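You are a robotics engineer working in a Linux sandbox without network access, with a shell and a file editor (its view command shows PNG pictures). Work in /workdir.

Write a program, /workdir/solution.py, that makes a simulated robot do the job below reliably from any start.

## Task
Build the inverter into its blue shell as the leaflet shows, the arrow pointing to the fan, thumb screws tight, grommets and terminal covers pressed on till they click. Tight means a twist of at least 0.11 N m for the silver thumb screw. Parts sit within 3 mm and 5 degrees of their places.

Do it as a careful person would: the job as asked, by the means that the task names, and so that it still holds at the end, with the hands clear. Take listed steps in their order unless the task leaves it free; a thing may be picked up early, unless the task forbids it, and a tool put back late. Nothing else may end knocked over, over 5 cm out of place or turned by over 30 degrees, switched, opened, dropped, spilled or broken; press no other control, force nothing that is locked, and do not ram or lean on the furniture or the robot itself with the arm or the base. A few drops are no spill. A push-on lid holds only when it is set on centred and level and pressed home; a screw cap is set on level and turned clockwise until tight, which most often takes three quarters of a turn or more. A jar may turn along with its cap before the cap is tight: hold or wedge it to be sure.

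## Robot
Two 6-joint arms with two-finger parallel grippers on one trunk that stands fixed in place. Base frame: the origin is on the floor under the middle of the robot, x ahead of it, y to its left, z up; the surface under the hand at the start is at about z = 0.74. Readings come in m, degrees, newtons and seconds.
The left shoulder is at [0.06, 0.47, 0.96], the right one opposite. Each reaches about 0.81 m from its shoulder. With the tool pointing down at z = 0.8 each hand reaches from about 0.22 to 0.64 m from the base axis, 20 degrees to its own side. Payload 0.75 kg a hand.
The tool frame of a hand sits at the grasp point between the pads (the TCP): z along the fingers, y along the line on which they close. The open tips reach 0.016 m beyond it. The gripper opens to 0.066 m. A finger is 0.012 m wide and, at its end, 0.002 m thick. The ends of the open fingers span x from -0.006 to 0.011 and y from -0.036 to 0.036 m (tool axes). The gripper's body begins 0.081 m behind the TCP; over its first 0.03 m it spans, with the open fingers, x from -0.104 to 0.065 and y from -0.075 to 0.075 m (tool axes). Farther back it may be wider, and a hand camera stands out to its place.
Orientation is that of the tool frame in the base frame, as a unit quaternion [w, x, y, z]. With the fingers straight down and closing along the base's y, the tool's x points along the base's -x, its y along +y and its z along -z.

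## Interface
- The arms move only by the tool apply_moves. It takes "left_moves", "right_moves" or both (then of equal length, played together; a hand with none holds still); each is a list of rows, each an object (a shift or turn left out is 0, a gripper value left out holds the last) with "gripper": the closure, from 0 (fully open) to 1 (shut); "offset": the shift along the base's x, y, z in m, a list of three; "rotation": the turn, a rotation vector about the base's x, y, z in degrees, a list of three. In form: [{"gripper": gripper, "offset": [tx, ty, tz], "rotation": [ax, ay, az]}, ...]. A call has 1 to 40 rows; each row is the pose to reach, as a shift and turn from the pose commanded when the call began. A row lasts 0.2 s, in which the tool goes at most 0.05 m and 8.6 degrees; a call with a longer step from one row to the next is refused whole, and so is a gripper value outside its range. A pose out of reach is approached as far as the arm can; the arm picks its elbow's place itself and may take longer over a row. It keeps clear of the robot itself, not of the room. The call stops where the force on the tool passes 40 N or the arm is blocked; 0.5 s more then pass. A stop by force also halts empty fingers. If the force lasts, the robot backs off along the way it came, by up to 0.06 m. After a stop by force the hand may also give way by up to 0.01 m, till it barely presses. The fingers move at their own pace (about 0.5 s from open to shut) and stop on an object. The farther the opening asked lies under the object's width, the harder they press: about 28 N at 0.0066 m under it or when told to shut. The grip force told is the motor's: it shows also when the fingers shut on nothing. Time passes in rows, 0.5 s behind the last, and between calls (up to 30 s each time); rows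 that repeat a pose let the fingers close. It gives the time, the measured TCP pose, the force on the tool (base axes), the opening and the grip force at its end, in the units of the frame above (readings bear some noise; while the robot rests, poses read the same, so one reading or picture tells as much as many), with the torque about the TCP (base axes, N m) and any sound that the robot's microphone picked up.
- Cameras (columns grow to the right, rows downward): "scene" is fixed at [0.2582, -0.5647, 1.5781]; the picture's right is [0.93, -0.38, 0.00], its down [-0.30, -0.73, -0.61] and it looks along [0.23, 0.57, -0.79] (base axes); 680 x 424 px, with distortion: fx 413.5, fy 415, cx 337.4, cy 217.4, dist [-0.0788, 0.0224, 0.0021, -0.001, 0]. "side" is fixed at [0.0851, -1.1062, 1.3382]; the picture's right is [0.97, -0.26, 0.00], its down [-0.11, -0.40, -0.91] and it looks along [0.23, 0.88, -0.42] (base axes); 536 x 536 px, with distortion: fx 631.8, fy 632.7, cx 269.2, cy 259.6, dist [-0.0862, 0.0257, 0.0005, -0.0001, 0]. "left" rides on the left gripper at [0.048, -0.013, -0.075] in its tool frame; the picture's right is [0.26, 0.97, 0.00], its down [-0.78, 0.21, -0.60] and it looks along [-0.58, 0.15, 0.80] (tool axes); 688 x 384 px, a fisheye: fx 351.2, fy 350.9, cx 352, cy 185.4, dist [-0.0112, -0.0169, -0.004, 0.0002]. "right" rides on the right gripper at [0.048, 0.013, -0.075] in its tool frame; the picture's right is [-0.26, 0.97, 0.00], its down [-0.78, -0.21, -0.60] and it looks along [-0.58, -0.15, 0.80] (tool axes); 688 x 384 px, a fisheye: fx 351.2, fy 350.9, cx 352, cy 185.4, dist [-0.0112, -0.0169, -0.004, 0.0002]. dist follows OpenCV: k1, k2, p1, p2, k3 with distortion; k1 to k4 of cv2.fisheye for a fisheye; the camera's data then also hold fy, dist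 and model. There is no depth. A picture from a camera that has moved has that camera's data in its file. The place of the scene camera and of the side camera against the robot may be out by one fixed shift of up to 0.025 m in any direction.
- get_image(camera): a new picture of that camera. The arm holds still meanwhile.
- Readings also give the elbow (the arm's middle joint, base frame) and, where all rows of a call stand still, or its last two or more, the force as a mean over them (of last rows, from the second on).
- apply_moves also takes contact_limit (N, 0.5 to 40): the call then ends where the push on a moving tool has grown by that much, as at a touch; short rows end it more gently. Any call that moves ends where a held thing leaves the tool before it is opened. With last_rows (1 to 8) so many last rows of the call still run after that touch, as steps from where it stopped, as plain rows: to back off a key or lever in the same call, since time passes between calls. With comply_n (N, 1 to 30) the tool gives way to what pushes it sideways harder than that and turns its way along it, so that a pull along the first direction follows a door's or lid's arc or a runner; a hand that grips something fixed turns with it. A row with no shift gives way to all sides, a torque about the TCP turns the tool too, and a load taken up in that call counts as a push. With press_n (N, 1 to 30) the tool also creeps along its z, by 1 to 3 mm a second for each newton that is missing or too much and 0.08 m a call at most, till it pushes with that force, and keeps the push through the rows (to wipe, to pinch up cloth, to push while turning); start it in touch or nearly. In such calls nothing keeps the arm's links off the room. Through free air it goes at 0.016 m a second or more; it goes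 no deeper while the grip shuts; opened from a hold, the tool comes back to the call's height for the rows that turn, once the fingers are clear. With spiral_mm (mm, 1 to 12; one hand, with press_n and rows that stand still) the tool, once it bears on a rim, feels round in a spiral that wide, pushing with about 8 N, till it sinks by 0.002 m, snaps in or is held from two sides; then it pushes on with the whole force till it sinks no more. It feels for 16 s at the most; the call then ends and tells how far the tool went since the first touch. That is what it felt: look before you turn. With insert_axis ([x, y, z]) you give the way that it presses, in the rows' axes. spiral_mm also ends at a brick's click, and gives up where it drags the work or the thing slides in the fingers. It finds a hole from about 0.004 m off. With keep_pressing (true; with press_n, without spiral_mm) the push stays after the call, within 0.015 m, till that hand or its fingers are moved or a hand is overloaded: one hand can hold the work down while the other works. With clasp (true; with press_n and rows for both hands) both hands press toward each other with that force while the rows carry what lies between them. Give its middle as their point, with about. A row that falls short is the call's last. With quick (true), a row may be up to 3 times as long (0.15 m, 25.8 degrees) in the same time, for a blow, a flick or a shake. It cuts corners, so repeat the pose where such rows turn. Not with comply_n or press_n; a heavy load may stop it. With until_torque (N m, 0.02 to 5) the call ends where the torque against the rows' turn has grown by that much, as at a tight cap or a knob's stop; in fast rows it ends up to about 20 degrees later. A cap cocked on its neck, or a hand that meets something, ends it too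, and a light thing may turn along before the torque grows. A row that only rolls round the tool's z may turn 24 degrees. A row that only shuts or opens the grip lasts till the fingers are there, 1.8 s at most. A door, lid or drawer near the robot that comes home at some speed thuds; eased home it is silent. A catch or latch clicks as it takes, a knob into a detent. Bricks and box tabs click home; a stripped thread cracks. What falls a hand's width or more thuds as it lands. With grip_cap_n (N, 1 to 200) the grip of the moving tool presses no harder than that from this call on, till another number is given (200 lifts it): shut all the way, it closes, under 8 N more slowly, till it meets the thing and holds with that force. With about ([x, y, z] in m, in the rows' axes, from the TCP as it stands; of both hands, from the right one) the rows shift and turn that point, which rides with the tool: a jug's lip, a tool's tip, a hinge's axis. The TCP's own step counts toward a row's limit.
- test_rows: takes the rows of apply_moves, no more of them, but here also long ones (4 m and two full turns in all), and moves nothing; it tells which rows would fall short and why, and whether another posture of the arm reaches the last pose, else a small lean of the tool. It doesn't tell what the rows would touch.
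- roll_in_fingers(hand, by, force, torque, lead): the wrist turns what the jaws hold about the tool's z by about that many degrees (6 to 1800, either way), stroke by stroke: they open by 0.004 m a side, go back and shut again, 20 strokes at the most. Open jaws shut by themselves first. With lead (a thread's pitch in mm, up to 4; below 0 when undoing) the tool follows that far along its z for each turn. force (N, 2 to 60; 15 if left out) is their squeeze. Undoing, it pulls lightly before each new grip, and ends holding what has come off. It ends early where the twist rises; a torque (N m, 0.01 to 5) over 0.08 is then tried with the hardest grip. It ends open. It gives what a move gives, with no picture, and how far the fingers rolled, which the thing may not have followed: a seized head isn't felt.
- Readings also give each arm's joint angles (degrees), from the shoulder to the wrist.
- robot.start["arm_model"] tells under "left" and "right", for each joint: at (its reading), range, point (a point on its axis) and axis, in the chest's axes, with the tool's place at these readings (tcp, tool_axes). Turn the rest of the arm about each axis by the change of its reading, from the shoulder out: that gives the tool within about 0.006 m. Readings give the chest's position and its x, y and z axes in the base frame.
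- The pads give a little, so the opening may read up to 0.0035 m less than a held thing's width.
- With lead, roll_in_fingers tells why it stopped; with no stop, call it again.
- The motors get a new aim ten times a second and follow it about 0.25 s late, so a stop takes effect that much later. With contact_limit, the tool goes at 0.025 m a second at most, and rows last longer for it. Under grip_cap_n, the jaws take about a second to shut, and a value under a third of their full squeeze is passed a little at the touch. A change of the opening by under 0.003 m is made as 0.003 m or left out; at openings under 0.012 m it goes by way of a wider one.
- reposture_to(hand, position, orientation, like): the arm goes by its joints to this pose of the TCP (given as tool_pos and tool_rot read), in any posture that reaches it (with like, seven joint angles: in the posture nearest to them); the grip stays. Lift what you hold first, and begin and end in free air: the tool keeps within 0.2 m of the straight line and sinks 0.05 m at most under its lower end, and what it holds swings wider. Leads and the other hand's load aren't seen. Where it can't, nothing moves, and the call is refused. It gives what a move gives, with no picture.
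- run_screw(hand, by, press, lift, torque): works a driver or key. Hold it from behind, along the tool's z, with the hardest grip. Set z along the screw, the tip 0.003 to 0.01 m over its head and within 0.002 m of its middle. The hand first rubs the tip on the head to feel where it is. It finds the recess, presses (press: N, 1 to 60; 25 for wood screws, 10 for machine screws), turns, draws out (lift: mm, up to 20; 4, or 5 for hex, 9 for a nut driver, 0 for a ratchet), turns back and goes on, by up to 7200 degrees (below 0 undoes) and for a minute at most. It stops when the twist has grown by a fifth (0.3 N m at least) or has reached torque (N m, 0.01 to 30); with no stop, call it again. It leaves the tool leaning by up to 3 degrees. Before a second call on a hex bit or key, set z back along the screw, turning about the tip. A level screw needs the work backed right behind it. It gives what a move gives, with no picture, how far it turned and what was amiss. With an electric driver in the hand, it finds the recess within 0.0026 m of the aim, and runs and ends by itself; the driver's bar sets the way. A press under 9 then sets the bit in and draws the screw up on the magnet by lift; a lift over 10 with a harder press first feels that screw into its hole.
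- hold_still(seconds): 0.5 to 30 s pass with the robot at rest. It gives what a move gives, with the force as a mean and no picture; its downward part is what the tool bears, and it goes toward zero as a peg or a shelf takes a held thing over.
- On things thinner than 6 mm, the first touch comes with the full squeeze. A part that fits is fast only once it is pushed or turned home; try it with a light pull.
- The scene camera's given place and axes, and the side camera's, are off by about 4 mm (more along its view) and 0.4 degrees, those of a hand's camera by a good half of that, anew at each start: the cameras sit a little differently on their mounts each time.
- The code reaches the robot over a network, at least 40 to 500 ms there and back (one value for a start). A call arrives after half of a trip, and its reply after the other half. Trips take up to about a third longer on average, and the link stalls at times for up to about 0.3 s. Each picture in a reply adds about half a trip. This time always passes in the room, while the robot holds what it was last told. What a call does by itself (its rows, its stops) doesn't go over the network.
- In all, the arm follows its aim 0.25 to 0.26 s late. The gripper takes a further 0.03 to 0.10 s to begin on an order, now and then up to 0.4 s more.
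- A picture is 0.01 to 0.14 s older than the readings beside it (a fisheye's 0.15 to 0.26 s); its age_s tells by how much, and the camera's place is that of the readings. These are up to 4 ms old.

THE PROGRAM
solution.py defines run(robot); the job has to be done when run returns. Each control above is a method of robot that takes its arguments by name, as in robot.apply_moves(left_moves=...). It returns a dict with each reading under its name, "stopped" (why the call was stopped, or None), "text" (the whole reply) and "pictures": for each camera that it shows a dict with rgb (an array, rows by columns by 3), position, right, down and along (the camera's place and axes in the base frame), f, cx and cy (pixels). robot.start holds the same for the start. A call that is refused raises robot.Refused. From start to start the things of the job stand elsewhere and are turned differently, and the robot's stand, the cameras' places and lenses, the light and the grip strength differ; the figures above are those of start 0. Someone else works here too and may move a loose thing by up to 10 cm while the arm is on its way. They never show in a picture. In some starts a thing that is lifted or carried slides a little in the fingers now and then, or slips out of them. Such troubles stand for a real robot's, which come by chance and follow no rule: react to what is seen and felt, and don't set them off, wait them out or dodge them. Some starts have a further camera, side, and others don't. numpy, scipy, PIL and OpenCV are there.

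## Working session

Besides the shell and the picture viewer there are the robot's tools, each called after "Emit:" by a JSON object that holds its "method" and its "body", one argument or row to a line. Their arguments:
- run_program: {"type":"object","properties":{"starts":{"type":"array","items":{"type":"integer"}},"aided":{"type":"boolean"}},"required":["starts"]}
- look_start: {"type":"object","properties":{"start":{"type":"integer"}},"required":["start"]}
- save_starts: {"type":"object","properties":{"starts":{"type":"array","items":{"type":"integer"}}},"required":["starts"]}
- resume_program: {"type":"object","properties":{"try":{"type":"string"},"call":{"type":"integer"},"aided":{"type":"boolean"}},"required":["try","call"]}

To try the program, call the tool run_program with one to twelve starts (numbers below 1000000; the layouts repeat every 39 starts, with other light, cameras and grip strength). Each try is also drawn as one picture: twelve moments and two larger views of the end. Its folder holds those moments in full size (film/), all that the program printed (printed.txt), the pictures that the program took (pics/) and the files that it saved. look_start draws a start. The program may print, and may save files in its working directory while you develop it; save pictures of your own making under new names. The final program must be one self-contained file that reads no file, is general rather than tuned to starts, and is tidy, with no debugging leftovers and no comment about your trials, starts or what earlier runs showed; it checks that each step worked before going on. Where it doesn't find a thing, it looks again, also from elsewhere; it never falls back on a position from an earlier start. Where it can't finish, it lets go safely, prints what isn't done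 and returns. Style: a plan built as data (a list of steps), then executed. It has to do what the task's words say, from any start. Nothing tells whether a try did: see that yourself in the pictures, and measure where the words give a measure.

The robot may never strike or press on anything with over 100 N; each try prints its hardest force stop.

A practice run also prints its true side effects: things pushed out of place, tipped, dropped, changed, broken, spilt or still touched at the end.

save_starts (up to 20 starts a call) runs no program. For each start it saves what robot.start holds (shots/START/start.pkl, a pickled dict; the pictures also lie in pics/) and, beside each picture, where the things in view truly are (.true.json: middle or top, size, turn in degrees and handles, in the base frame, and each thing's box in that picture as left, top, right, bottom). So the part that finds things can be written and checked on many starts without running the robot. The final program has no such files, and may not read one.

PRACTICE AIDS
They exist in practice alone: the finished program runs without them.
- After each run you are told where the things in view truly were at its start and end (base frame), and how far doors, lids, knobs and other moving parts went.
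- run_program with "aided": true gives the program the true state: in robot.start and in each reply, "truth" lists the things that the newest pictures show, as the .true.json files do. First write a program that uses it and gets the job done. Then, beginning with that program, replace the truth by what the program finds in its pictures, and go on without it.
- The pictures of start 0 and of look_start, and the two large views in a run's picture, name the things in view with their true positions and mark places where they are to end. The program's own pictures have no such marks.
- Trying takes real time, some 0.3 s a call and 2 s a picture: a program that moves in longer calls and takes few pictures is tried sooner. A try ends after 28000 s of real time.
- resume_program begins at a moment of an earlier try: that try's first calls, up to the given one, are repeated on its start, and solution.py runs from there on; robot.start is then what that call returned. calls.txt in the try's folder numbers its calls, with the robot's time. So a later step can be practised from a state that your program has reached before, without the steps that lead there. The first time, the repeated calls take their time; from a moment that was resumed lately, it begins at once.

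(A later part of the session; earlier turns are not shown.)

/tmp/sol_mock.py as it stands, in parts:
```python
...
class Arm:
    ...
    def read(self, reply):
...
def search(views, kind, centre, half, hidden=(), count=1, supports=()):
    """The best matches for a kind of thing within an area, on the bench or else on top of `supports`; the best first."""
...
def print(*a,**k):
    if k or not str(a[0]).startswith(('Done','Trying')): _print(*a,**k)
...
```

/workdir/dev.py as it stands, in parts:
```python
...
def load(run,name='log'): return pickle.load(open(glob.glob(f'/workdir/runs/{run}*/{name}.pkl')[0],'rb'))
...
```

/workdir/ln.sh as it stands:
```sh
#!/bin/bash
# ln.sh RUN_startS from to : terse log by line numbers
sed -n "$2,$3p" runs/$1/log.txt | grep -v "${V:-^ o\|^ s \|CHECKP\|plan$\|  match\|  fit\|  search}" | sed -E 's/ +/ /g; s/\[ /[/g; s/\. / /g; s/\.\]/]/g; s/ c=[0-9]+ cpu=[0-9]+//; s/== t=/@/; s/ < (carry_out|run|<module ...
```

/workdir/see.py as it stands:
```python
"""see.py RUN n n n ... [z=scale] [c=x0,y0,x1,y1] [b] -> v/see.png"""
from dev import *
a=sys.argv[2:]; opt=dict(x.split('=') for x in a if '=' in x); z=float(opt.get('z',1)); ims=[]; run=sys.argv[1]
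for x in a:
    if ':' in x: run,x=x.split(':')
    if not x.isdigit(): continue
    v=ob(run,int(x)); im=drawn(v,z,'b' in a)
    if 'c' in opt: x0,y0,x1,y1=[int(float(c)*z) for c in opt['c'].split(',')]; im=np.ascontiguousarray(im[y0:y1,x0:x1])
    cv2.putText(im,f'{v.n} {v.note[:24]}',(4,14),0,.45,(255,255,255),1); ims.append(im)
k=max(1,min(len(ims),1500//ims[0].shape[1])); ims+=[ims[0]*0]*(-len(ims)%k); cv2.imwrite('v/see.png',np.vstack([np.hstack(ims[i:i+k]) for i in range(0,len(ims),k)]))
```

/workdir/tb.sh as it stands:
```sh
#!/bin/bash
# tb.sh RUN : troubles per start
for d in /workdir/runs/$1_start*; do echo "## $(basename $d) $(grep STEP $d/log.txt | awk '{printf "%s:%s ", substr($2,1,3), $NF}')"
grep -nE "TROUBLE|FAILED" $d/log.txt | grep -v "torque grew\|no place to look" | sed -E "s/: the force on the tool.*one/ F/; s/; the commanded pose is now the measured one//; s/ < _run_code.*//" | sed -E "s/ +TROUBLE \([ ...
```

View /workdir/v/see.png

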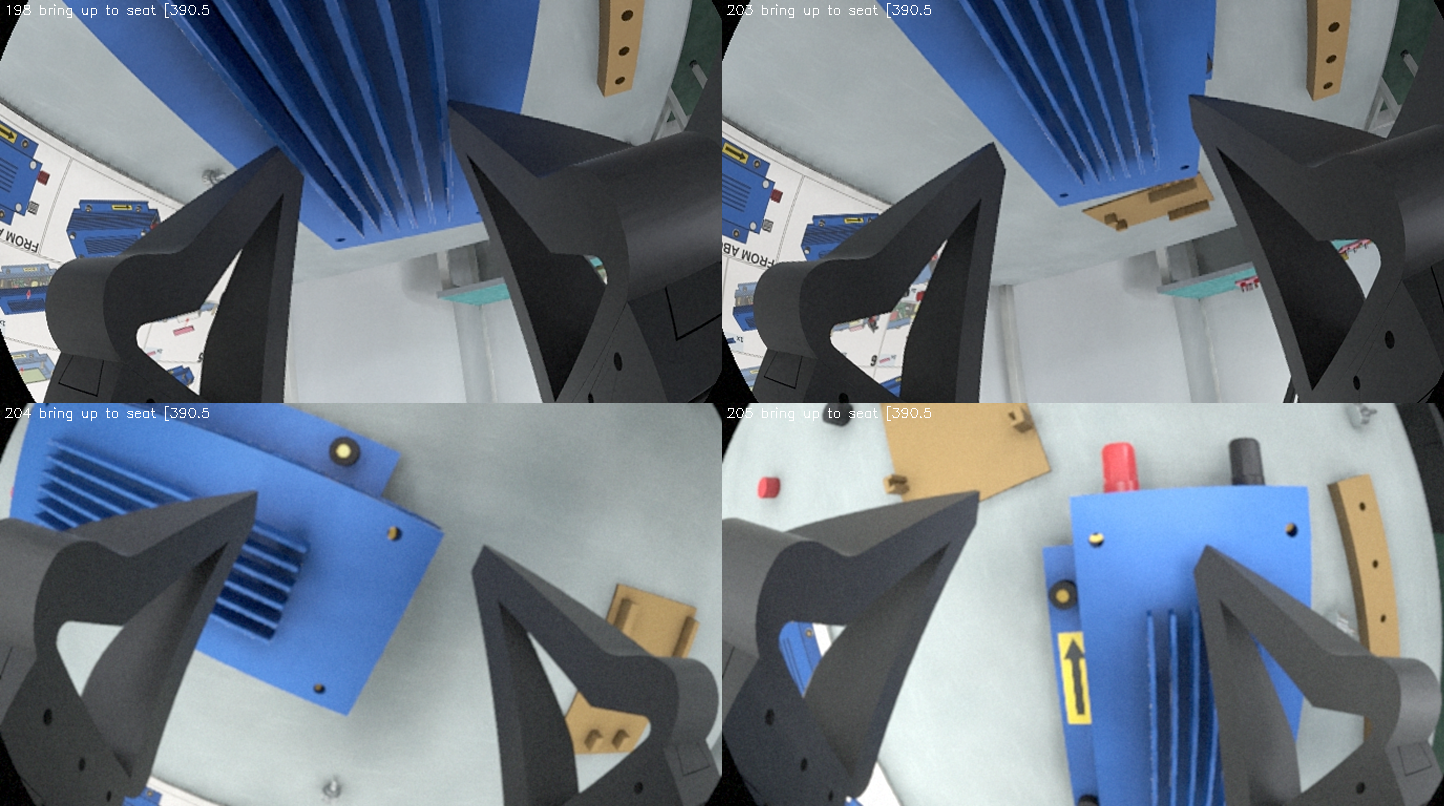

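```bash
cd /workdir && cat > /tmp/lid.py <<'E'
import re,glob,sys
import numpy as np
def vec(s): return np.array([float(x) for x in s.split()])
rows=[]
for d in sorted(glob.glob('runs/04[2-7]_start*')):
    try: L=open(d+'/log.txt').read().split('\n')
    except: continue
    for i,l in enumerate(L):
        if 'bring up to seat' in l:
            take=[x for x in L[:i] if 'take up[' in x][-1]
            tilt=re.search(r'(left|right) tilt (-?\d+)',take).groups()
            q=vec(re.search(r'q \[(.*?)\]',l).group(1))
            j=i+1; seen=''; rubs=[]
            while j<len(L) and 'result up' not in L[j] and not L[j].startswith('=='):
                if L[j].startswith(' o'): seen+='L' if 'low:' in L[j].split('|')[0] else '-'
                if 'entered 0.029' in L[j]: seen+='|'
                if ' rub ' in L[j]: rubs.append(re.search(r'from ([\d.]+)',L[j]).group(1))
                j+=1
            res=re.search(r'TRUEOFF\[(.*?)\]',L[j]) if j<len(L) else None
            k=j; bores=[]
            while k<len(L) and 'STEP' not in L[k] and 'TROUBLE' not in L[k]:
                m=re.search(r'bore \[(.*?)\] expected \[(.*?)\]',L[k])
                if m: bores.append((vec(m.group(1)),vec(m.group(2))))
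                k+=1
            print(d[5:].replace('_start',':'),tilt[0][0]+tilt[1],f'el{q[2]:.0f}',seen,'rub'+','.join(rubs) if rubs else '',vec(res.group(1)) if res else None,' '.join(f'{max(np.hypot(*a[0]),np.hypot(*b[0])):.1f}/{max(np.hypot(*a[1]),np.hypot(*b[1])):.1f}' for a,b in zip(bores[::2],bores[1::2])),'T' if k<len(L) and 'TROUBLE' in L[k] else '')
E
python /tmp/lid.py; cat > /tmp/scr2.py <<'E'
import re,glob,sys
import numpy as np
def vec(s): return np.array([float(x) for x in s.split()])
R=[]
for d in sorted(glob.glob('runs/04[2-7]_start*')):
    try: L=open(d+'/log.txt').read().split('\n')
    except: continue
    n=0
    for i,l in enumerate(L):
        if re.search('bring scr. to seat',l):
            j=i+1; b=None
            while j<len(L) and not L[j].startswith('=='):
                m=re.search(r'bore \[(.*?)\] expected \[(.*?)\]',L[j])
                if m: b=np.hypot(*vec(m.group(1))); rubs=0
                if ' rub ' in L[j] and b is not None: rubs+=1
                if 'sunk' in L[j] and b is not None: R.append((b,'True' in L[j],rubs)); b=None
                j+=1
R=np.array(R)
for lo,hi in ((0,.35),(.35,.65),(.65,.95),(.95,1.3),(1.3,1.8),(1.8,5)):
    r=R[(R[:,0]>=lo)&(R[:,0]<hi)]
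    if len(r): print(lo,hi,len(r),'ok %.2f'%r[:,1].mean(),'no rub %.2f'%(r[:,1]*(r[:,2]==0)).mean())
E
python /tmp/scr2.py
```

```text
044:49 r30 el63 ---|LLLLL  [-0.9  1.1  1.6] 0.9/1.1 1.8/1.7 2.0/0.6 0.4/1.1 
044:56 r30 el51 ---|-LLLLLLL rub15.8,17.6,3.5,2.1,2.3 [-2.   1.1  0.6] 2.8/3.0 1.9/1.5 2.2/1.3 0.6/1.0 
044:60 r-30 el55 ---|L-LLL rub21.9 [0.  0.  1.6] 1.7/1.0 0.9/1.2 1.8/1.3 1.5/1.5 0.8/0.7 
044:62 r15 el67 ---|LLLLL  [0.  0.  0.6] 0.6/1.2 
044:66 r0 el69 ---|LLLLL  [-1.   0.3  0.6] 1.7/1.0 1.8/0.5 1.3/1.0 1.2/0.3 2.0/0.4 T
044:66 r0 el70 -L-|LLLLL  [-1.   0.3  0.6] 0.8/0.8 0.6/0.8 
044:68 l30 el84   None  T
044:68 l30 el84 -LL|LLLLLLL rub9.1,2.1 [2.3 1.7 0.6] 1.6/1.8 0.6/1.2 
044:70 r15 el60 ---|LLLLL  [ 1.  -0.1  0.6] 0.8/0.9 0.6/0.6 
044:73 r30 el64 -L-|LLLLL  [-2.   0.   1.6] 1.6/1.4 1.7/1.1 1.3/1.1 1.3/0.6 1.6/1.1 
044:75 r30 el51 -L-|LLLLL rub25.8 [-2.   0.   0.6] 2.3/2.2 1.1/1.1 1.8/0.9 0.6/0.8 
044:76 l30 el86   None 1.9/0.9 1.4/0.4 1.3/0.4 0.9/0.8 
044:76 l30 el66 --L|LLLLL  [0.  0.  0.6] 1.9/0.9 1.4/0.4 1.3/0.4 0.9/0.8 
047:101 r15 el60 ---|LLLLL  [ 0.6 -1.3  0.6] 1.0/1.2 0.6/0.4 
047:103 r30 el49 ---|LLLLL  [1.1 0.9 0.6] 1.0/1.1 1.8/0.6 1.6/0.6 2.5/2.7 2.0/1.3 T
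047:104 r-30 el55 ---|----|----|-- rub29.2,23.3,18.2,18.9,21.3,19.3,20.2,22.6,20.8,21.6,21.3,22.1 None  T
047:104 l30 el77 ---|LLLLL  [-1.  -0.2  0.6] 0.8/0.9 0.6/0.8 
047:107 l30 el71   None 1.8/0.8 0.6/0.7 
047:107 l-15 el60 ---|LLL--L rub28.5,3.1,2.3 [0.  0.  0.6] 1.8/0.8 0.6/0.7 
047:114 r30 el64 ---|LLLLL rub24.6 [0.  0.  0.6] 1.9/0.5 2.1/1.8 1.3/1.4 1.2/1.0 1.3/1.3 
047:115 l30 el69 --L|LLLLL rub28.4 [ 3.9 -0.9  1.6]  T
047:82 r30 el48 -LL|LLLLL  [ 2.  -1.1  0.6] 2.2/2.1 1.0/0.6 0.8/1.5 
047:84 l30 el99 ---|LLLLL  [1.  0.  0.6] 1.0/1.5 0.7/0.5 
047:91 r30 el62 ---|LLLLL  [ 1.1 -0.9  0.6] 1.8/1.7 4.0/0.6 1.1/1.4 1.8/1.0 1.7/2.0 T
047:95 r30 el55 ---|LLLLL  [-0.1 -1.   0.6] 1.1/1.7 1.8/0.8 1.1/0.8 0.8/0.9 
047:99 r-30 el60 ---|----L rub26.9 [3.9 1.  1.6] 2.0/4.1 T
0 0.35 3 ok 1.00 no rub 0.33
0.35 0.65 22 ok 1.00 no rub 0.82
0.65 0.95 15 ok 1.00 no rub 0.73
0.95 1.3 22 ok 1.00 no rub 0.82
1.3 1.8 5 ok 1.00 no rub 0.80
1.8 5 2 ok 0.50 no rub 0.00
```

```bash
cd /workdir && ./tb.sh 047 | awk '/start84/,/start88/' | cut -c1-150 | head -14; f=runs/047_start84/log.txt; a=$(grep -n "not to be seen" $f | head -1 | cut -d: -f1); V="CHECKP\|plan$" W=150 ./ln.sh 047_start84 $((a-16)) $((a+22))
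```

```text
## 047_start84 gro:880 lin:930 cir:1417 the:1909 fan:2395 out:2508 the:2987 upp:3125 thu:4234 
138: hole for the thumb screw is not to be seen @aim<work_in<insert<put_down<shift_part<set_aside<stand_c +375
380: hole for the thumb screw is not to be seen @aim<work_in<insert<put_down<put_back<clear_away
411: hole for the thumb screw is not to be seen @aim<work_in<insert<put_down<shift_part<set_aside<stand_c
416: hole for the thumb screw is not to be seen @aim<work_in<insert<put_down<put_back<clear_away
447: hole for the thumb screw is not to be seen @aim<work_in<insert<put_down<shift_part<set_aside<stand_c
452: hole for the thumb screw is not to be seen @aim<work_in<insert<put_down<put_back<clear_away
483: hole for the thumb screw is not to be seen @aim<work_in<insert<put_down<shift_part<set_aside<stand_c
488: hole for the thumb screw is not to be seen @aim<work_in<insert<put_down<put_back<clear_away
519: hole for the thumb screw is not to be seen @aim<work_in<insert<put_down<shift_part<set_aside<stand_c
524: hole for the thumb screw is not to be seen @aim<work_in<insert<put_down<put_back<clear_away
555: hole for the thumb screw is not to be seen @aim<work_in<insert<put_down<shift_part<set_aside<stand_c
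556:FAILED circuit board enough
561: hole for the thumb screw is not to be seen @aim<work_in<insert<put_down<put_back<clear_away
 match red cover 0.83
 fit [0.98] []
 -> red[674 -344 749] y0 t0 true[393 -187 749] y63 t0
 sought red[674 -344 749] y0 t0 true[393 -187 749] y63 t0
@246 take scr2[548 123 747] y-164 t90 left tilt -55 w 14.8 q [26.2 50.1 78.6 47.8 34 95.6]
 o52 l scr2:0.53/0.6 low:0.74/0.4 strip:0.86/0.4 | 
 o53 l scr2:0.56/0.3 low:0.94/0.3 strip:0.69/0.4 | 
 s n=1 left=1.06 [-0.4 1.1 0 0.4 0.3 -0.1]
 shut 13.6 [1.5 0.7 0.1 0.3 -0.1 -0.3] scr2[548 123 747] y-164 t90 true[552 120 747] y-76 t90
 o54 l scr2:0.68/1.5 low:0.79/0.3 strip:0.87/0.2 scr1:0.47/0.2 scr3:0.58/0.2 | 
 inhand 13.6 [0 -0.1 0 0.2 0.2 0 ]
@276 bring scr2 to strip [306 136.6 761.3] q [38.5 60.1 64.8 32.3 99.9 -150 ]
 o55 l scr2:0.64/0.2 strip:0.74/1.5 up:0.96/1.7 scr1:0.51/1.6 scr3:0.69/1.5 | 
 o56 l scr2:0.69/0.1 low:0.80/0.1 strip:0.69/0.1 up:0.88/0.2 scr1:0.68/0.1 scr3:0.55/0.1 | 
 TROUBLE ('the hole for  is not to be seen',) @ aim < work_in < insert < put_down < shift_part < set_aside < stand_case
@291 put back scr2 [-0.1 -0.1 -0.2 -1.8 -0.1 0 ]
@291 bring scr2 to bench [365 300 747.4] q [21.6 45.5 89.5 13.4 78.4 14.1]
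 o57 l scr2:0.58/0.1 low:0.93/0.5 board:0.40/0.5 liner:0.53/0.4 gro1:0.96/0.7 | 
 o58 l scr2:0.47/0.0 low:0.80/0.4 board:0.31/0.2 gro1:0.75/0.2 | liner:0.29(34)
 s n=1 left=0.79 [1.4 -1 3.5 -0.3 -0.1 0 ]
 entered 0.0 [-0.6 -0.4 -0.1 -0.1 0.4 -0.1] F [-0.2 -0.1 -0.2] gap 13.6
 o59 l scr2:0.54/0.3 low:0.93/0.4 board:0.28/0.1 gro1:0.73/0.2 | liner:0.07(29)
 sunk True [-0.5 -0.3 -0.8 0 2.9 -0.3] F [-0.2 -0.1 -0.2] gap 13.6
@312 seek scr2
 o60 l low:0.77/0.4 strip:0.70/0.5 board:0.62/0.7 liner:0.84/0.7 stand:0.86/0.7 pad:0.59/0.9 gro1:0.98/0.5 gro2:0.97/0.5 | 
 search thumb screw 0.71/136@0.365,0.302
@315 inspect thumb screw [358.9 301.9 747.4] -0.0
 o61 l low:0.63/0.2 strip:0.92/0.3 board:0.53/0.3 liner:0.86/0.3 stand:0.46/0.3 gro1:0.99/0.2 | 
 match thumb screw 0.69
 fit [0.56] []
 -> scr2[358 301 748] y91 t91 true[363 299 747] y90 t90
 sought scr2[358 301 748] y91 t91 true[363 299 747] y90 t90
 o62 l low:0.84/0.4 strip:0.70/0.3 | 
 located low[436 132 770] y87 t0 -> low[436 132 770] y87 t0 true[440 129 769] y87 t0
```

```bash
cd /workdir && python see.py 047_start84 55 56 z=1.05; grep -n -B1 -A8 "^STRIP_HOLES\|^def strip" src/e_parts.py | head -40; grep -n "^STRIP\|^RACK\|^STAND\|HOLDERS" src/*.py;  V="CHECKP\|plan$\|^ s " W=130 ./ln.sh 047_start84 366 392; grep -n "strip" runs/047_start84/log.txt | grep "inspect\|->\|surveyed\|match" | cut -c1-250
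```

```text
123-
124:def strip():
125-    """The wooden strip along x, with four small holes and four large ones."""
126-    return Shape([box((-136, 136), (-13, 13), (0, 14), "wood")]
127-                 + [lathe((x, 0, 0), [(14, r), (14.1, r)], "any", sides=12) for x, r in STRIP_HOLES], 3.0)
128-
129-
130:STRIP_HOLES = [(x, 4.5 if x > 0 else 2.5) for x in range(-119, 120, 34)]
131-
132-
133-def rack():
134-    """The rack in which the two ends stand, along x, at y = 37.5 and -37.5."""
135-    return Shape([box((-48, 48), (-67, 67), (0, 3), "wood")]
136-                 + [box((a * 40.5, a * 46), (b * 32.5, b * 42.5), (3, 16), "wood") for a, b in CORNERS], 3.0)
137-
138-
src/e_parts.py:130:STRIP_HOLES = [(x, 4.5 if x > 0 else 2.5) for x in range(-119, 120, 34)]
src/e_parts.py:271:STRIP = Kind("strip", strip(), [resting(0, 0, 72)], 0.3, marks=([(x, 0, 14) for x, _ in STRIP_HOLES[:4]], 5, "wood"))
src/e_parts.py:272:RACK = Kind("rack", rack(), [resting(0, 0, 36)], 0.1)
src/e_parts.py:273:STAND = Kind("stand", stand(), [resting(0, 0, 36)], 0.1)
src/k_survey.py:6:HOLDERS = {RACK: FAN, STAND: LINER}
src/k_survey.py:128:    held = [t.middle for t in cell.all(HOLDERS.get(thing.kind))]
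src/k_survey.py:145:            if not (thing.lost or thing.kind in HOLDERS or any(thing in view.fits for view in views)):
src/k_survey.py:149:            if thing.kind in HOLDERS:
src/l_ways.py:32:STRIP_ENTRY = screw_entry(10, 2.5, 10)
src/l_ways.py:33:RACK_ENTRY = Entry((0.013,), 0.025, np.eye(4), (0.6, 0.6, 1.2, 1.5, 1.5, 1.5))
src/q_run.py:31:        if thing.lost and thing.kind not in HOLDERS and (needed or thing not in sought) and not seek(cell, thing):
 o143 l scr0:0.68/0.6 strip:0.57/0.6 up:0.48/0.7 rack:0.81/0.6 fan:0.68/0.6 blk:0.71/0.5 | 
 o144 l scr0:0.67/0.3 up:0.59/0.7 rack:0.90/0.4 fan:0.69/0.3 blk:0.69/0.5 | strip:0.25(28)
 shut 13.6 [1 0.2 0.5 -0.1 -0.3 0.2] scr0[431 -47 747] y-16 t91 true[434 -50 747] y-106 t90
 o145 l scr0:0.95/0.1 up:0.69/0.6 rack:0.92/0.4 fan:0.74/0.3 blk:0.57/0.5 | strip:0.38(47)
 inhand 13.6 [0.1 -0.4 -1 -0.2 0.1 0 ]
@953 bring scr0 to strip [305.3 238.6 761.2] q [19.3 36 113.7 46.5 61.8 29.5]
 o146 l scr0:1.00/0.0 low:0.84/0.7 strip:0.65/0.2 scr2:0.63/0.8 | 
 o147 l scr0:1.00/0.1 low:0.95/0.2 strip:0.62/0.2 scr2:0.58/0.2 | 
 TROUBLE ('the hole for  is not to be seen',) @ aim < work_in < insert < put_down < shift_part < set_aside < stand_case
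@964 put back scr0 [0.2 -0.4 -1.2 -0.2 0 0 ]
@964 bring scr0 to strip [305.6 170.6 761.2] q [53.3 57.9 64.1 -4 101.5 -6.8]
 o148 l scr0:1.00/0.1 low:0.81/0.6 strip:0.69/0.5 board:0.40/0.5 stand:0.95/0.6 scr2:0.50/0.3 | scr1:0.39(28) gro3:0.47(30)
 o149 l scr0:1.00/0.1 low:0.79/0.2 strip:0.66/0.2 board:0.43/0.2 stand:0.93/0.3 scr2:0.46/0.2 | gro3:0.11(18)
 TROUBLE ('the hole for  is not to be seen',) @ aim < work_in < insert < put_down < put_back < clear_away
@973 bring scr0 to bench [435 55 747.4] q [63.4 60.7 60.2 -47.7 69.2 113.8]
 o150 l scr0:0.86/0.1 low:0.78/0.9 rack:0.87/0.7 scr2:0.56/1.0 gro0:0.64/0.4 | gro2:0.09(58)
 o151 l scr0:0.83/0.1 low:0.81/0.5 rack:0.86/0.4 scr2:0.72/0.6 | gro2:0.48(82)
 entered 0.0 [-2 2 -0.6 0.2 0.4 0.3] F [2.4 -4.3 -1.8] gap 13.6
 o152 l scr0:0.87/0.1 low:0.83/0.1 rack:0.83/0.1 scr2:0.73/0.2 gro2:0.65/0.1 | 
 sunk True [-2 2.2 -0.5 0.2 0.4 0.4] F [2.4 -4.3 -1.8] gap 13.6
@994 seek scr0
 o153 r low:0.97/1.5 strip:0.76/1.8 up:0.94/1.6 rack:0.69/1.1 fan:0.85/1.1 scr1:0.66/2.0 scr3:0.62/1.9 gro0:0.95/1.6 | out:0.00(68
 search thumb screw 0.82/164@0.431,0.058
@1004 inspect thumb screw [436.2 60.8 747.4] -0.0
 o154 r low:0.93/0.5 strip:0.76/0.5 rack:0.90/0.8 scr1:0.70/0.6 scr3:0.56/0.4 gro2:0.94/0.4 | 
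34:  match strip 0.88
99:== t=171 c=70 cpu=36 surveyed low[436. 132. 770.] y87 t0 up[ 308. -185.  761.] y92 t0 liner[469. 398. 760.] y90 t0 board[344. 472. 765.] y-83 t0 fan[518. -95. 770.] y-180 t2 out[ 518. -167.  771.] y0 t3 rack[ 518. -134.  748.] y-180 t0 stand[505. 
```

View /workdir/v/see.png

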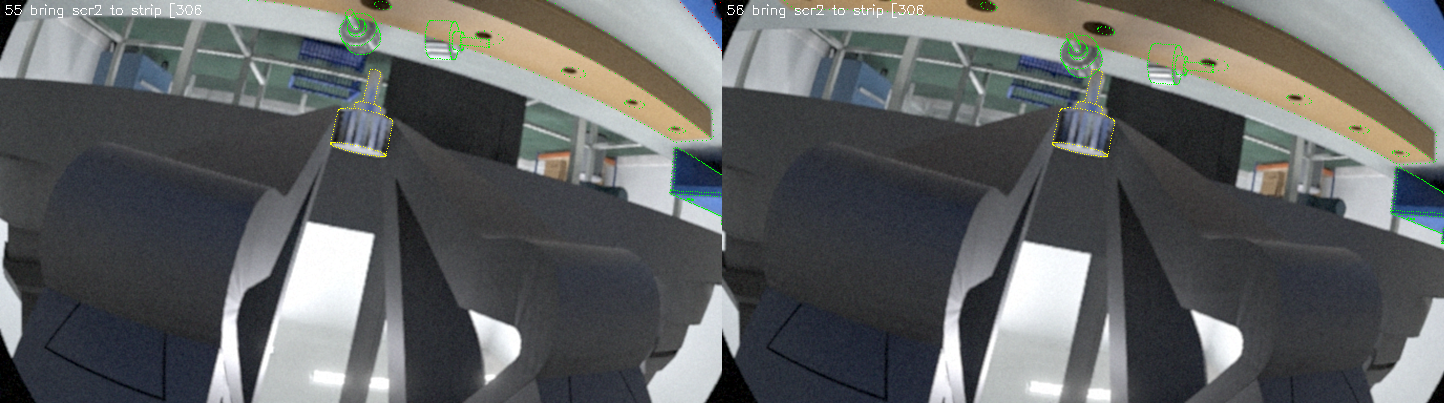

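```bash
cd /workdir && python - <<'E'
import json,glob,collections
c=collections.Counter()
for s in range(39):
    try: t=json.load(open(glob.glob(f'shots/{s}/**/*scene*.true.json',recursive=True)[0]))
    except Exception as e: print(s,e); continue
    t=t if isinstance(t,list) else t.get('things',t)
    for x in t:
        if 'screw' in x['name'] or 'grommet' in x['name'] or 'cover' in x['name']: c[x['name'].split()[-1] if 'screw' not in x['name'] else 'screw',round(x['centre'][2],3),x.get('tilt')]+=1
print(c)
E
sed -n 185,242p src/e_parts.py; sed -n 260,273p src/e_parts.py; cat dr.sh; grep -n "STRIP" src/*.py exp/hook.py dry.py mock.py | cut -c1-120
```

```text
Counter({('screw', 0.747, 90): 156, ('grommet', 0.749, 0): 153, ('cover', 0.749, 0): 39, ('grommet', 0.754, 0): 1, ('grommet', 0.747, 90): 1, ('grommet', 0.747, 62): 1})
    @property
    def rise(self):
        """How far it is lifted straight up before it may go another way."""
        return 0.014 if self.small else 0.028

    @cached_property
    def rough_grasps(self):
        """Grasps across a round thing that lies on its side, in any direction. They are only good for putting it elsewhere."""
        grasps = []
        for angle, aside in itertools.product(range(0, 360, 15), (0, 3, -3)):
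            closing, across = turn(Z, angle)[:3, :2].T
            centre = 0 if abs(closing[1]) < 0.75 else -self.shape.middle[2] / MM
            grasps += pinches(centre * Y + aside * across, (closing,), 0, 5, (0, 25, -25, 42, -42, 55, -55),
                              self.shape.radius * 1.7 / MM + abs(centre) + 2, abs(aside) / 6, True)
        return [g._replace(T=turn(X, -90) @ g.T) for g in grasps]

    def alike(self, T, lying=False):
        """The poses in which it looks as it does in T. A round thing that lies is held by its level diameter only."""
        return np.vstack([spins(T @ turn(X, 180 * k), 2 if lying and self.small else self.sides) for k in range(self.faces)])


def resting(tip, height, turns, rise=0.3, lean=0.15):
    return Rest(shift(z=height * MM) @ turn(X, tip), 30 < tip < 150, turns, rise, lean)


def pinches(point, closings, width, depth, tilts=TILTS, spare=12, cost=0.0, shallow=False):
    """Grasps of a spot `width` mm across, at tilts about the closing line, the fingertips `depth` mm past the spot.

    With `shallow`, no corner of a tilted fingertip goes deeper than that.
    """
    grasps = []
    for y, tilt in itertools.product(closings, tilts):
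        past = (depth - 5 * abs(np.sin(np.radians(tilt)))) / np.cos(np.radians(tilt)) if shallow else depth
        T = pose(np.array(point) * MM, np.c_[np.cross(y, -Z), y, -Z]) @ turn(Y, tilt) @ pose(past * MM * Z - PINCH)
        grasps.append(Grasp(T, width, min(width + spare, FINGER_TRAVEL), cost))
    return grasps


def lifting(weight, grasps):
    """Grasps that have to bear a weight (kg) which counts."""
    return [g._replace(weight=weight) for g in grasps]


def pokes(top, tilts):
    """Poses in which the shut fingertips bear on the middle of a round part's end, `top` mm up its z."""
    ways = [turn(X, 180) @ turn(axis, tilt) for tilt in tilts for axis in (X, Y) if (axis is Y or 0 < tilt <= 60)]
    return [Grasp(shift(z=top * MM) @ R @ pose(np.sign(R[2, :3].round(3)) * (5, 1.8, 0) * MM - PINCH), 0, 0, 0) for R in ways]


def plate_pinches(y, width, height):
    return [g for tilt in range(-40, 41, 10) for g in pinches((0, y, height), (Y, -Y), width, 0, (tilt,), 14, (tilt / 40) ** 4)]


def wall_pinches(x, y, cost):
    return pinches((x, y, 29.6), (Y, -Y), 3, 17, cost=cost)


TWIRL = Grasp(turn(X, 180) @ shift(-0.0013, 0, -0.0108), 14.8, 28, 0)  # a thumb screw from above, on the axis of the wrist
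GROMMET = Kind("grommet", grommet(), [resting(0, 12.7, 1, 2.5, 1), resting(80, 7.5, 16, 1.5, 15)], 0.3,
               pinches((0, 0, 0), (X,), 15, 3, TILTS + (45, -45, 60, -60, 80, -80, 110, -110, 135, -135), 10), count=4, sides=24,
               pokes=pokes(4.3, (0, 20, -20, 35, -35)), fallen=(resting(180, 4.3, 1),))
SCREW = Kind("thumb screw", screw(), [resting(90, 7.4, 24, 0.3, 1), resting(0, 21, 1, 0.7, 4), resting(90, 21.4, 24, 0.5, 5)], 0.42,
             pinches((0, 0, 0), (X,), 14.8, 3, (20, 35, -35, 45, -45, 55, -55, 70, -70, 90, -90, 110, -110, 125, -125, 140, -140), 10)
             + pinches((0, 0, 0), (X,), 14.8, 3, (0,), 10, cost=0.8),
             count=4, sides=24, least=0.3, face=Face(7.15, 4.5))
RED_COVER, BLACK_COVER = (Kind(paint + " cover", cover(paint), [resting(0, 9.5, 1), resting(90, 9.4, 12)], 0.4,
                               pinches((0, 0, 1), (X,), 18.8, 3, (0, 20, -20, 35, -35, 45, -45, 50, -50, 55, -55, 80, -80)), sides=24,
                               pokes=pokes(9.5, (20, -20, 40, -40, 60, -60)), face=Face(9.3, 9.5))
                          for paint in ("red", "black"))
STRIP = Kind("strip", strip(), [resting(0, 0, 72)], 0.3, marks=([(x, 0, 14) for x, _ in STRIP_HOLES[:4]], 5, "wood"))
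RACK = Kind("rack", rack(), [resting(0, 0, 36)], 0.1)
STAND = Kind("stand", stand(), [resting(0, 0, 36)], 0.1)
#!/bin/bash
# dr.sh starts...
cd /workdir; echo "$@" | tr ' ' '\n' | xargs -P2 -n3 python dry.py > v/a.txt 2>&1
sed -E 's/ [0-9]\.[0-9],[0-9]\.[0-9]([]>])/\1/g; s/\[scr.>strip\] scr/S/g; s/>0\.[0-9]+,-?0\.[0-9]+//g; s/N=[0-9]+ //; s/there is no way to bring//' v/a.txt | cut -c1-330
src/e_parts.py:127:                 + [lathe((x, 0, 0), [(14, r), (14.1, r)], "any", sides=12) for x, r in STRIP_HOLES],
src/e_parts.py:130:STRIP_HOLES = [(x, 4.5 if x > 0 else 2.5) for x in range(-119, 120, 34)]
src/e_parts.py:271:STRIP = Kind("strip", strip(), [resting(0, 0, 72)], 0.3, marks=([(x, 0, 14) for x, _ in STRIP_HOLES[:
src/k_survey.py:49:    holder = STRIP if kind.small else {LINER: STAND, PAD: STAND, FAN: RACK, OUTLET: RACK}.get(kind)
src/k_survey.py:76:    views, rests, strip = [], [*kind.rests, *kind.fallen * bool(thing.haunts)], cell.one(STRIP)
src/k_survey.py:138:    for kinds in ((LOWER, UPPER, LINER), (BOARD, FAN, OUTLET, RACK, STAND, STRIP)):
src/l_ways.py:32:STRIP_ENTRY = screw_entry(10, 2.5, 10)
src/l_ways.py:150:    for x, _ in STRIP_HOLES[:4] if kind is SCREW else ():
src/l_ways.py:151:        T = cell.one(STRIP).pose @ shift(x * MM, 0, 0.0215)
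src/l_ways.py:153:            sites.append(Site(T, 3, cell.one(STRIP), STRIP_ENTRY, kind.rests[1]))
src/q_run.py:30:        needed = thing.kind in (step.kind, LOWER) or (thing.kind, step.kind) == (STRIP, SCREW)
```

```bash
cd /workdir && cat src/k_survey.py; cat dry.py
```

```text
# ---------------------------------------------------------------- looking over the bench

TOUR = [(0.28, 0.46), (0.28, 0.26), (0.28, 0.06), (0.47, 0.06), (0.47, 0.26), (0.47, 0.46), (0.65, 0.4), (0.65, 0.22), (0.63, 0.04)]
HOLDERS = {RACK: FAN, STAND: LINER}
WHOLE_BENCH = (0.48, 0.0), (0.31, 0.58)


def calibrate(cell):
    """Find how each camera sits on its hand, and park the arms."""
    for arm in cell.arms:
        seen = arm.sight_fingers(cell.robot.start["pictures"][arm.side])
        arm.swing_to(PARKED)
        if not (seen or arm.sight_fingers(arm.picture())):
            raise Trouble("the %s camera does not show its fingers" % arm.side)


def tour(cell):
    """Pictures of the whole bench, from each hand over its own half."""
    views = []
    for arm, (x, y) in itertools.product(cell.arms, TOUR):
        with suppress(Blind):
            views.append(cell.look_at((x, -y * arm.chain.sense, TABLE), 0.25, arms=[arm]))
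    return views


def revisit(cell, views, things):
    """Measure things in earlier pictures, which also tells better where those were taken from."""
    present = [arm.reply for arm in cell.arms]
    for view in views:
        view.arm.read(view.reply)
        cell.measure_in(view, things)
    for arm, reply in zip(cell.arms, present):
        arm.read(reply)
    for view in views:
        view.T = view.arm.chain.forward(view.q + view.arm.joints.offset) @ view.arm.camera.T


def supports(cell, kind):
    """The large things on which a kind of thing would show if it had fallen there."""
    paint = kind.shape.paints[0]
    return [t for t in cell.things if not (t.lost or t.kind.small or paint in t.shape.paints)
            and (paint != "silver" or t.shape.paints[0] in ("blue", "wood")) or not t.watched]


def known(cell, kind, atop=False):
    """What is not to be mistaken for a kind of thing: all that has been found, but for what it may lie on, and what is round the bench."""
    holder = STRIP if kind.small else {LINER: STAND, PAD: STAND, FAN: RACK, OUTLET: RACK}.get(kind)
    beyond = [(shape, shift(x=-0.014) @ T) for shape, T in cell.bounds[:1] if kind not in (LOWER, UPPER)]
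    return cell.scenery(supports(cell, kind) if atop else cell.all(holder))[:-1] + beyond


def oriented(views, thing, T):
    """A pose or its reverse, whichever the pictures show the thing's marks for; if they do not, as it was facing before."""
    def marks(T):
        places, half, paint = thing.kind.marks
        return sum(Chart(p, half * MM, MM).share(views, paint).mean() for p in apply(T, np.array(places) * MM)) + 0.02 * T[:3, 0] @ thing.facing

    return max(spins(T, 2), key=marks) if thing.kind.marks else T


def likeliest(views, shape, rests, spot, hidden, level):
    """The match for a thing whose paint does not tell how it lies. Of each rest's match and its reverse, the edges tell the true one."""
    def cover(one):
        spread = carried(pose(R=one.T[:3, :3].T), doubt([2.5, 2.5, one.rest.rise], [one.rest.lean, one.rest.lean, 6]))
        return sum(fit_shape(view, shape, one.T, spread, (20, 14, 10, 6, 4, 2, 2)).cover for view in views) + one.score / 2

    found = list(filter(None, (match(views, shape, [rest], spot, hidden, level) for rest in rests)))
    reverses = [one._replace(T=pose(one.T[:3, 3], turn(Z, 180)[:3, :3] @ one.T[:3, :3])) for one in found if one.rest.lying]
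    return max(found + reverses, key=cover, default=None)


def inspect(cell, thing, kind, spot, level):
    """Look closely whether a lost thing lies at a spot, and how; from another side too if one picture leaves doubt."""
    views, rests, strip = [], [*kind.rests, *kind.fallen * bool(thing.haunts)], cell.one(STRIP)
    vague = thing.kind is PAD or len(rests) > len(kind.rests)
    if thing.kind is SCREW and strip.shape.depth(apply(inv(strip.pose), [np.r_[spot[:2], TABLE + 0.007]]))[0] < 0:
        rests, level = SCREW.rests[1:], 0
    with suppress(Blind):
        while len(views) < 2:
            views.append(cell.look_at(spot, 0.14 + 0.8 * kind.shape.radius, unlike=views[0] if views else None))
            found = (likeliest if vague else match)(views, kind.shape, rests, spot, known(cell, thing.kind, level > 0), level)
            if found is None or found.score < kind.sure or vague and len(views) == 1:
                continue
            thing.lie(oriented(views, thing, found.T), found.rest, 2, 10)
            if level or thing.haunts and not kind.small and thing.kind is not LOWER:
                thing.loosen(thing.leeway([0, 0, 4], [5, 5, 0]))
            cell.measure_in(views[-1], cell.riders(thing), [thing])
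            doubtful = len(views) == 1 and found.score < 0.65
            if max([fit.cover for fit in views[-1].fits.values()], default=0) > kind.least + (0.3 if doubtful else 0.1):
                return
            thing.lose()
            thing.haunts.pop()


def find(cell, views, kind, centre, half):
    """Look for the lost things of a kind in an area of some pictures, then on top of other things. Tells whether all have been found."""
    lost = [t for t in cell.all(kind) if t.lost]
    whole = replace(kind, shape=joined(cell.riders(lost[0])), rests=kind.rests[:1] if kind is SCREW else kind.rests)
    for atop in (False, True):
        below = [(t.shape, t.pose) for t in supports(cell, kind) if atop]
        for found in search(views, whole, centre, half, known(cell, kind, atop), len(lost), below) if lost else ():
            if lost and found.score > kind.sure / 2:
                inspect(cell, lost[0], whole, apply(found.T, kind.shape.middle), found.level)
                lost = [t for t in lost if t.lost]
    return not lost


def seek(cell, thing):
    """Find a lost thing again: near where it last was, or else anywhere on the bench. Tells whether it was found."""
    views = []
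    for spot in [np.r_[haunt[:2], TABLE] for haunt in thing.haunts[:-3:-1]]:
        for k in range(2):
            with suppress(Blind):
                views.append(cell.look_at(spot, 0.26, unlike=views[-1] if k and views else None))
                if find(cell, views, thing.kind, spot, 0.13):
                    return True
    return find(cell, views + tour(cell), thing.kind, *WHOLE_BENCH)


def make_out(cell, views, thing):
    """Find a large thing in some pictures; a holder, under what it holds. The red terminal tells the fan end from the other one."""
    def worth(found):
        red = Chart(apply(found.T, (0.0271, -0.013, 0.047)), 0.005, MM).share(views, "red").mean() if thing.kind is FAN else 0
        return -found.gain * max(found.score, 0) * (0.2 + red)

    held = [t.middle for t in cell.all(HOLDERS.get(thing.kind))]
    for found in sorted(search(views, thing.kind, *((held[0], 0.08) if held else WHOLE_BENCH), known(cell, thing.kind)), key=worth)[:1]:
        if found.score > thing.kind.sure:
            T = min(spins(found.T, 2), key=lambda T: apply(inv(T), held[0])[1]) if held else oriented(views, thing, found.T)
            thing.lie(T, found.rest, 10, 5)


def survey(cell):
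    """Find all things: the large ones, by which the cameras are placed, then the small ones."""
    views = tour(cell)
    for kinds in ((LOWER, UPPER, LINER), (BOARD, FAN, OUTLET, RACK, STAND, STRIP)):
        cell.bounds = find_bounds(views)
        things = [cell.add(kind) for kind in kinds]
        for thing in filter(lambda thing: thing.lost, things * 2):
            make_out(cell, views, thing)
        revisit(cell, views, things)
        for thing in things:
            if not (thing.lost or thing.kind in HOLDERS or any(thing in view.fits for view in views)):
                thing.lose()
    for thing in filter(lambda thing: thing.lost, cell.things):
        with suppress(Trouble):
            if thing.kind in HOLDERS:
                make_out(cell, views, thing)
            elif not find(cell, views, thing.kind, *WHOLE_BENCH):
                seek(cell, thing)
    for kind in (PAD, RED_COVER, BLACK_COVER, GROMMET, SCREW):
        for _ in range(kind.count):
            cell.add(kind)
        with suppress(Trouble):
            find(cell, views, kind, *WHOLE_BENCH)
from lay import *
import copy
rng=np.random.default_rng(0)
def make(s):
    class R: start=start_of(s)
    cell=Cell(R); L,(dx,dy)=layout(s)
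    for k,T in L:
        t=cell.add(k); rest=k.rests[0]
        if k is SCREW: T=T@turn(Z,90) if abs(T[2,0])>.5 else T
        if k is GROMMET and s==17 and T[2,3]<.752: T=flat(T[0,3],T[1,3],30)@k.rests[1].T; rest=k.rests[1]
        t.lie(T,rest,1,1)
    cell.bounds=[(Shape([box(*sd,(-1,0),'any') for sd in (((0,(.235+dx)*1e3),(-900,900)),((0,1000),(-900,(dy-.49)*1e3)),((0,1000),((dy+.53)*1e3,900)))],20.),shift(z=TABLE)),(leaflet(),flat(.70+dx,dy,0))]
    while min(Floor(cell.bounds[1:]).clearance(t.shape,t.pose[None])[0] for t in cell.things)<.02: cell.bounds[1]=(cell.bounds[1][0],shift(x=.01)@cell.bounds[1][1])
    f=Floor(cell.scenery()+cell.bounds); r=np.random.default_rng(s)
    P=np.array([flat(.42+dx+.08*a,-.1+dy+.08*b)@RED_COVER.rests[0].T for a,b in r.normal(size=(200,2))]); T=P[np.flatnonzero(f.clearance(RED_COVER.shape,P)>.015)[0]]
    cell.add(RED_COVER).lie(T,RED_COVER.rests[0],1,1)
    return cell
LOG=[]; PICS=[]
def snap(cell,txt): PICS.append(draw([(t.shape,t.pose) for t in cell.things]+cell.bounds[1:],txt,280))
def eff(leg,T): return float(reach_costs(CELL,[leg.grasp],T[None])[0,CELL.arms.index(leg.arm),0])
def shift_part(cell,leg):
    LOG.append(f"[{leg.thing.name.split()[-1][:3]}{leg.arm.side[0].upper()}{'' if leg.grasp.width else '*'}>{'strip' if leg.site.host is not cell.bench else '%.2f,%.2f'%tuple(leg.place[:2,3])}{'/%.0f'%heading(leg.place[:3,0]) if leg.thing.kind is LOWER else ''} {eff(leg,leg.pick):.1f},{eff(leg,leg.place):.1f}]")
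    leg.thing.lie(leg.place,leg.site.rest,1,1)
    if leg.thing.kind is LOWER: snap(cell,'lift')
def slide(cell,move):
    leg=move.leg
    LOG.append(f"<drag{leg.arm.side[0].upper()} {leg.place[0,3]:.2f},{leg.place[1,3]:.2f}/{heading(leg.place[:3,0]):.0f} {eff(leg,leg.pick):.1f},{eff(leg,leg.place):.1f}>"); leg.thing.lie(leg.place,leg.site.rest,1,1); snap(cell,'drag')
def pick(cell,leg):
    if leg.opener: retilt(cell,leg)
def retilt(cell,leg):
    real=dev.pick; got=[]
    def stop(c,l): got.append(l); raise StopIteration
    dev.pick=stop
    try: RT(cell,leg)
    except StopIteration: LOG.append(f'(rt{slant(leg.opener)} {eff(got[0],leg.pick):.1f},{eff(got[0],got[0].place):.1f},{eff(leg,got[0].place):.1f})'); leg=leg
    finally: dev.pick=real
import dev; RT=dev.retilt; dev.retilt=retilt; dev.shift_part,dev.slide,dev.pick=shift_part,slide,pick
def dry(s):
    global CELL
    t0=time.time(); CELL=cell=make(s); LOG.clear(); PICS.clear(); snap(cell,str(s)); st=Stances(cell); steps=list(PLAN); worst=0
    try:
        while steps:
            step=steps[0]
            stand_case(cell,st,steps)
            try: leg=fetch(cell,step)
            except NoWay:
                LOG.append('NOWAY'); st.barred.append((step,cell.one(LOWER).pose))
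                if len(st.barred)>4: raise
                continue
            T=leg.site.host.pose@leg.place
            a,b=eff(leg._replace(grasp=leg.opener or leg.grasp),leg.pick),eff(leg,T); worst=max(worst,a,b)
            LOG.append(f"{step.kind.name[:3] if not step.kind is SCREW else 'scr'}{leg.arm.side[0].upper()}{slant(leg.grasp) or ''}"+(f":{a:.1f},{b:.1f}" if max(a,b)>1 else ''))
            th=leg.thing; th.put(leg.site.host,leg.place,doubt(1,1)); th.rest=None
            th.seat=leg.site.seat
            if not free_seats(cell,step): steps.pop(0)
    except Trouble as e:
        LOG.append('TROUBLE '+str(e)); snap(cell,str(e)); cv2.imwrite(f'v/fail{s}.png',PICS[-1])
        parts=loose(cell,step.kind); case=cell.one(LOWER); r=Relay(cell,parts,[Site(case.pose@q,np.inf,case,step.entry,None) for q in free_seats(cell,step)],step.slants)
        c0=np.minimum.reduceat(r.cost.min(axis=2),r.first); [r.vet(a,b) for a,b in np.argwhere(np.isfinite(r.cost).any(axis=1))]; c1=np.minimum.reduceat(r.cost.min(axis=2),r.first)
        LOG.append('\n   '+' | '.join(f'{x.T[0,3]:.3f},{x.T[1,3]:.3f} ax{heading(x.T[:3,2]):.0f} {a.round(1)}{b.round(1)}' for x,a,b in zip(r.sites,c0,c1))+f' held {Relay(cell,parts,resting_sites(cell,parts)).holds(True).min(axis=1)}')
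    import resource; print(s,resource.getrusage(0).ru_maxrss//1024,f'N={len(st.poses)} {time.time()-t0:.0f}s worst={worst:.1f}',' '.join(LOG),flush=True)
    snap(cell,'end'); P=PICS[:11]+PICS[11:][-1:]; P+=[P[0]*0]*(-len(P)%4); cv2.imwrite(f'v/dry{s}.png',np.vstack([np.hstack(P[i:i+4]) for i in range(0,len(P),4)]))
if __name__=='__main__':
    for s in sys.argv[1:]: dry(int(s))
```

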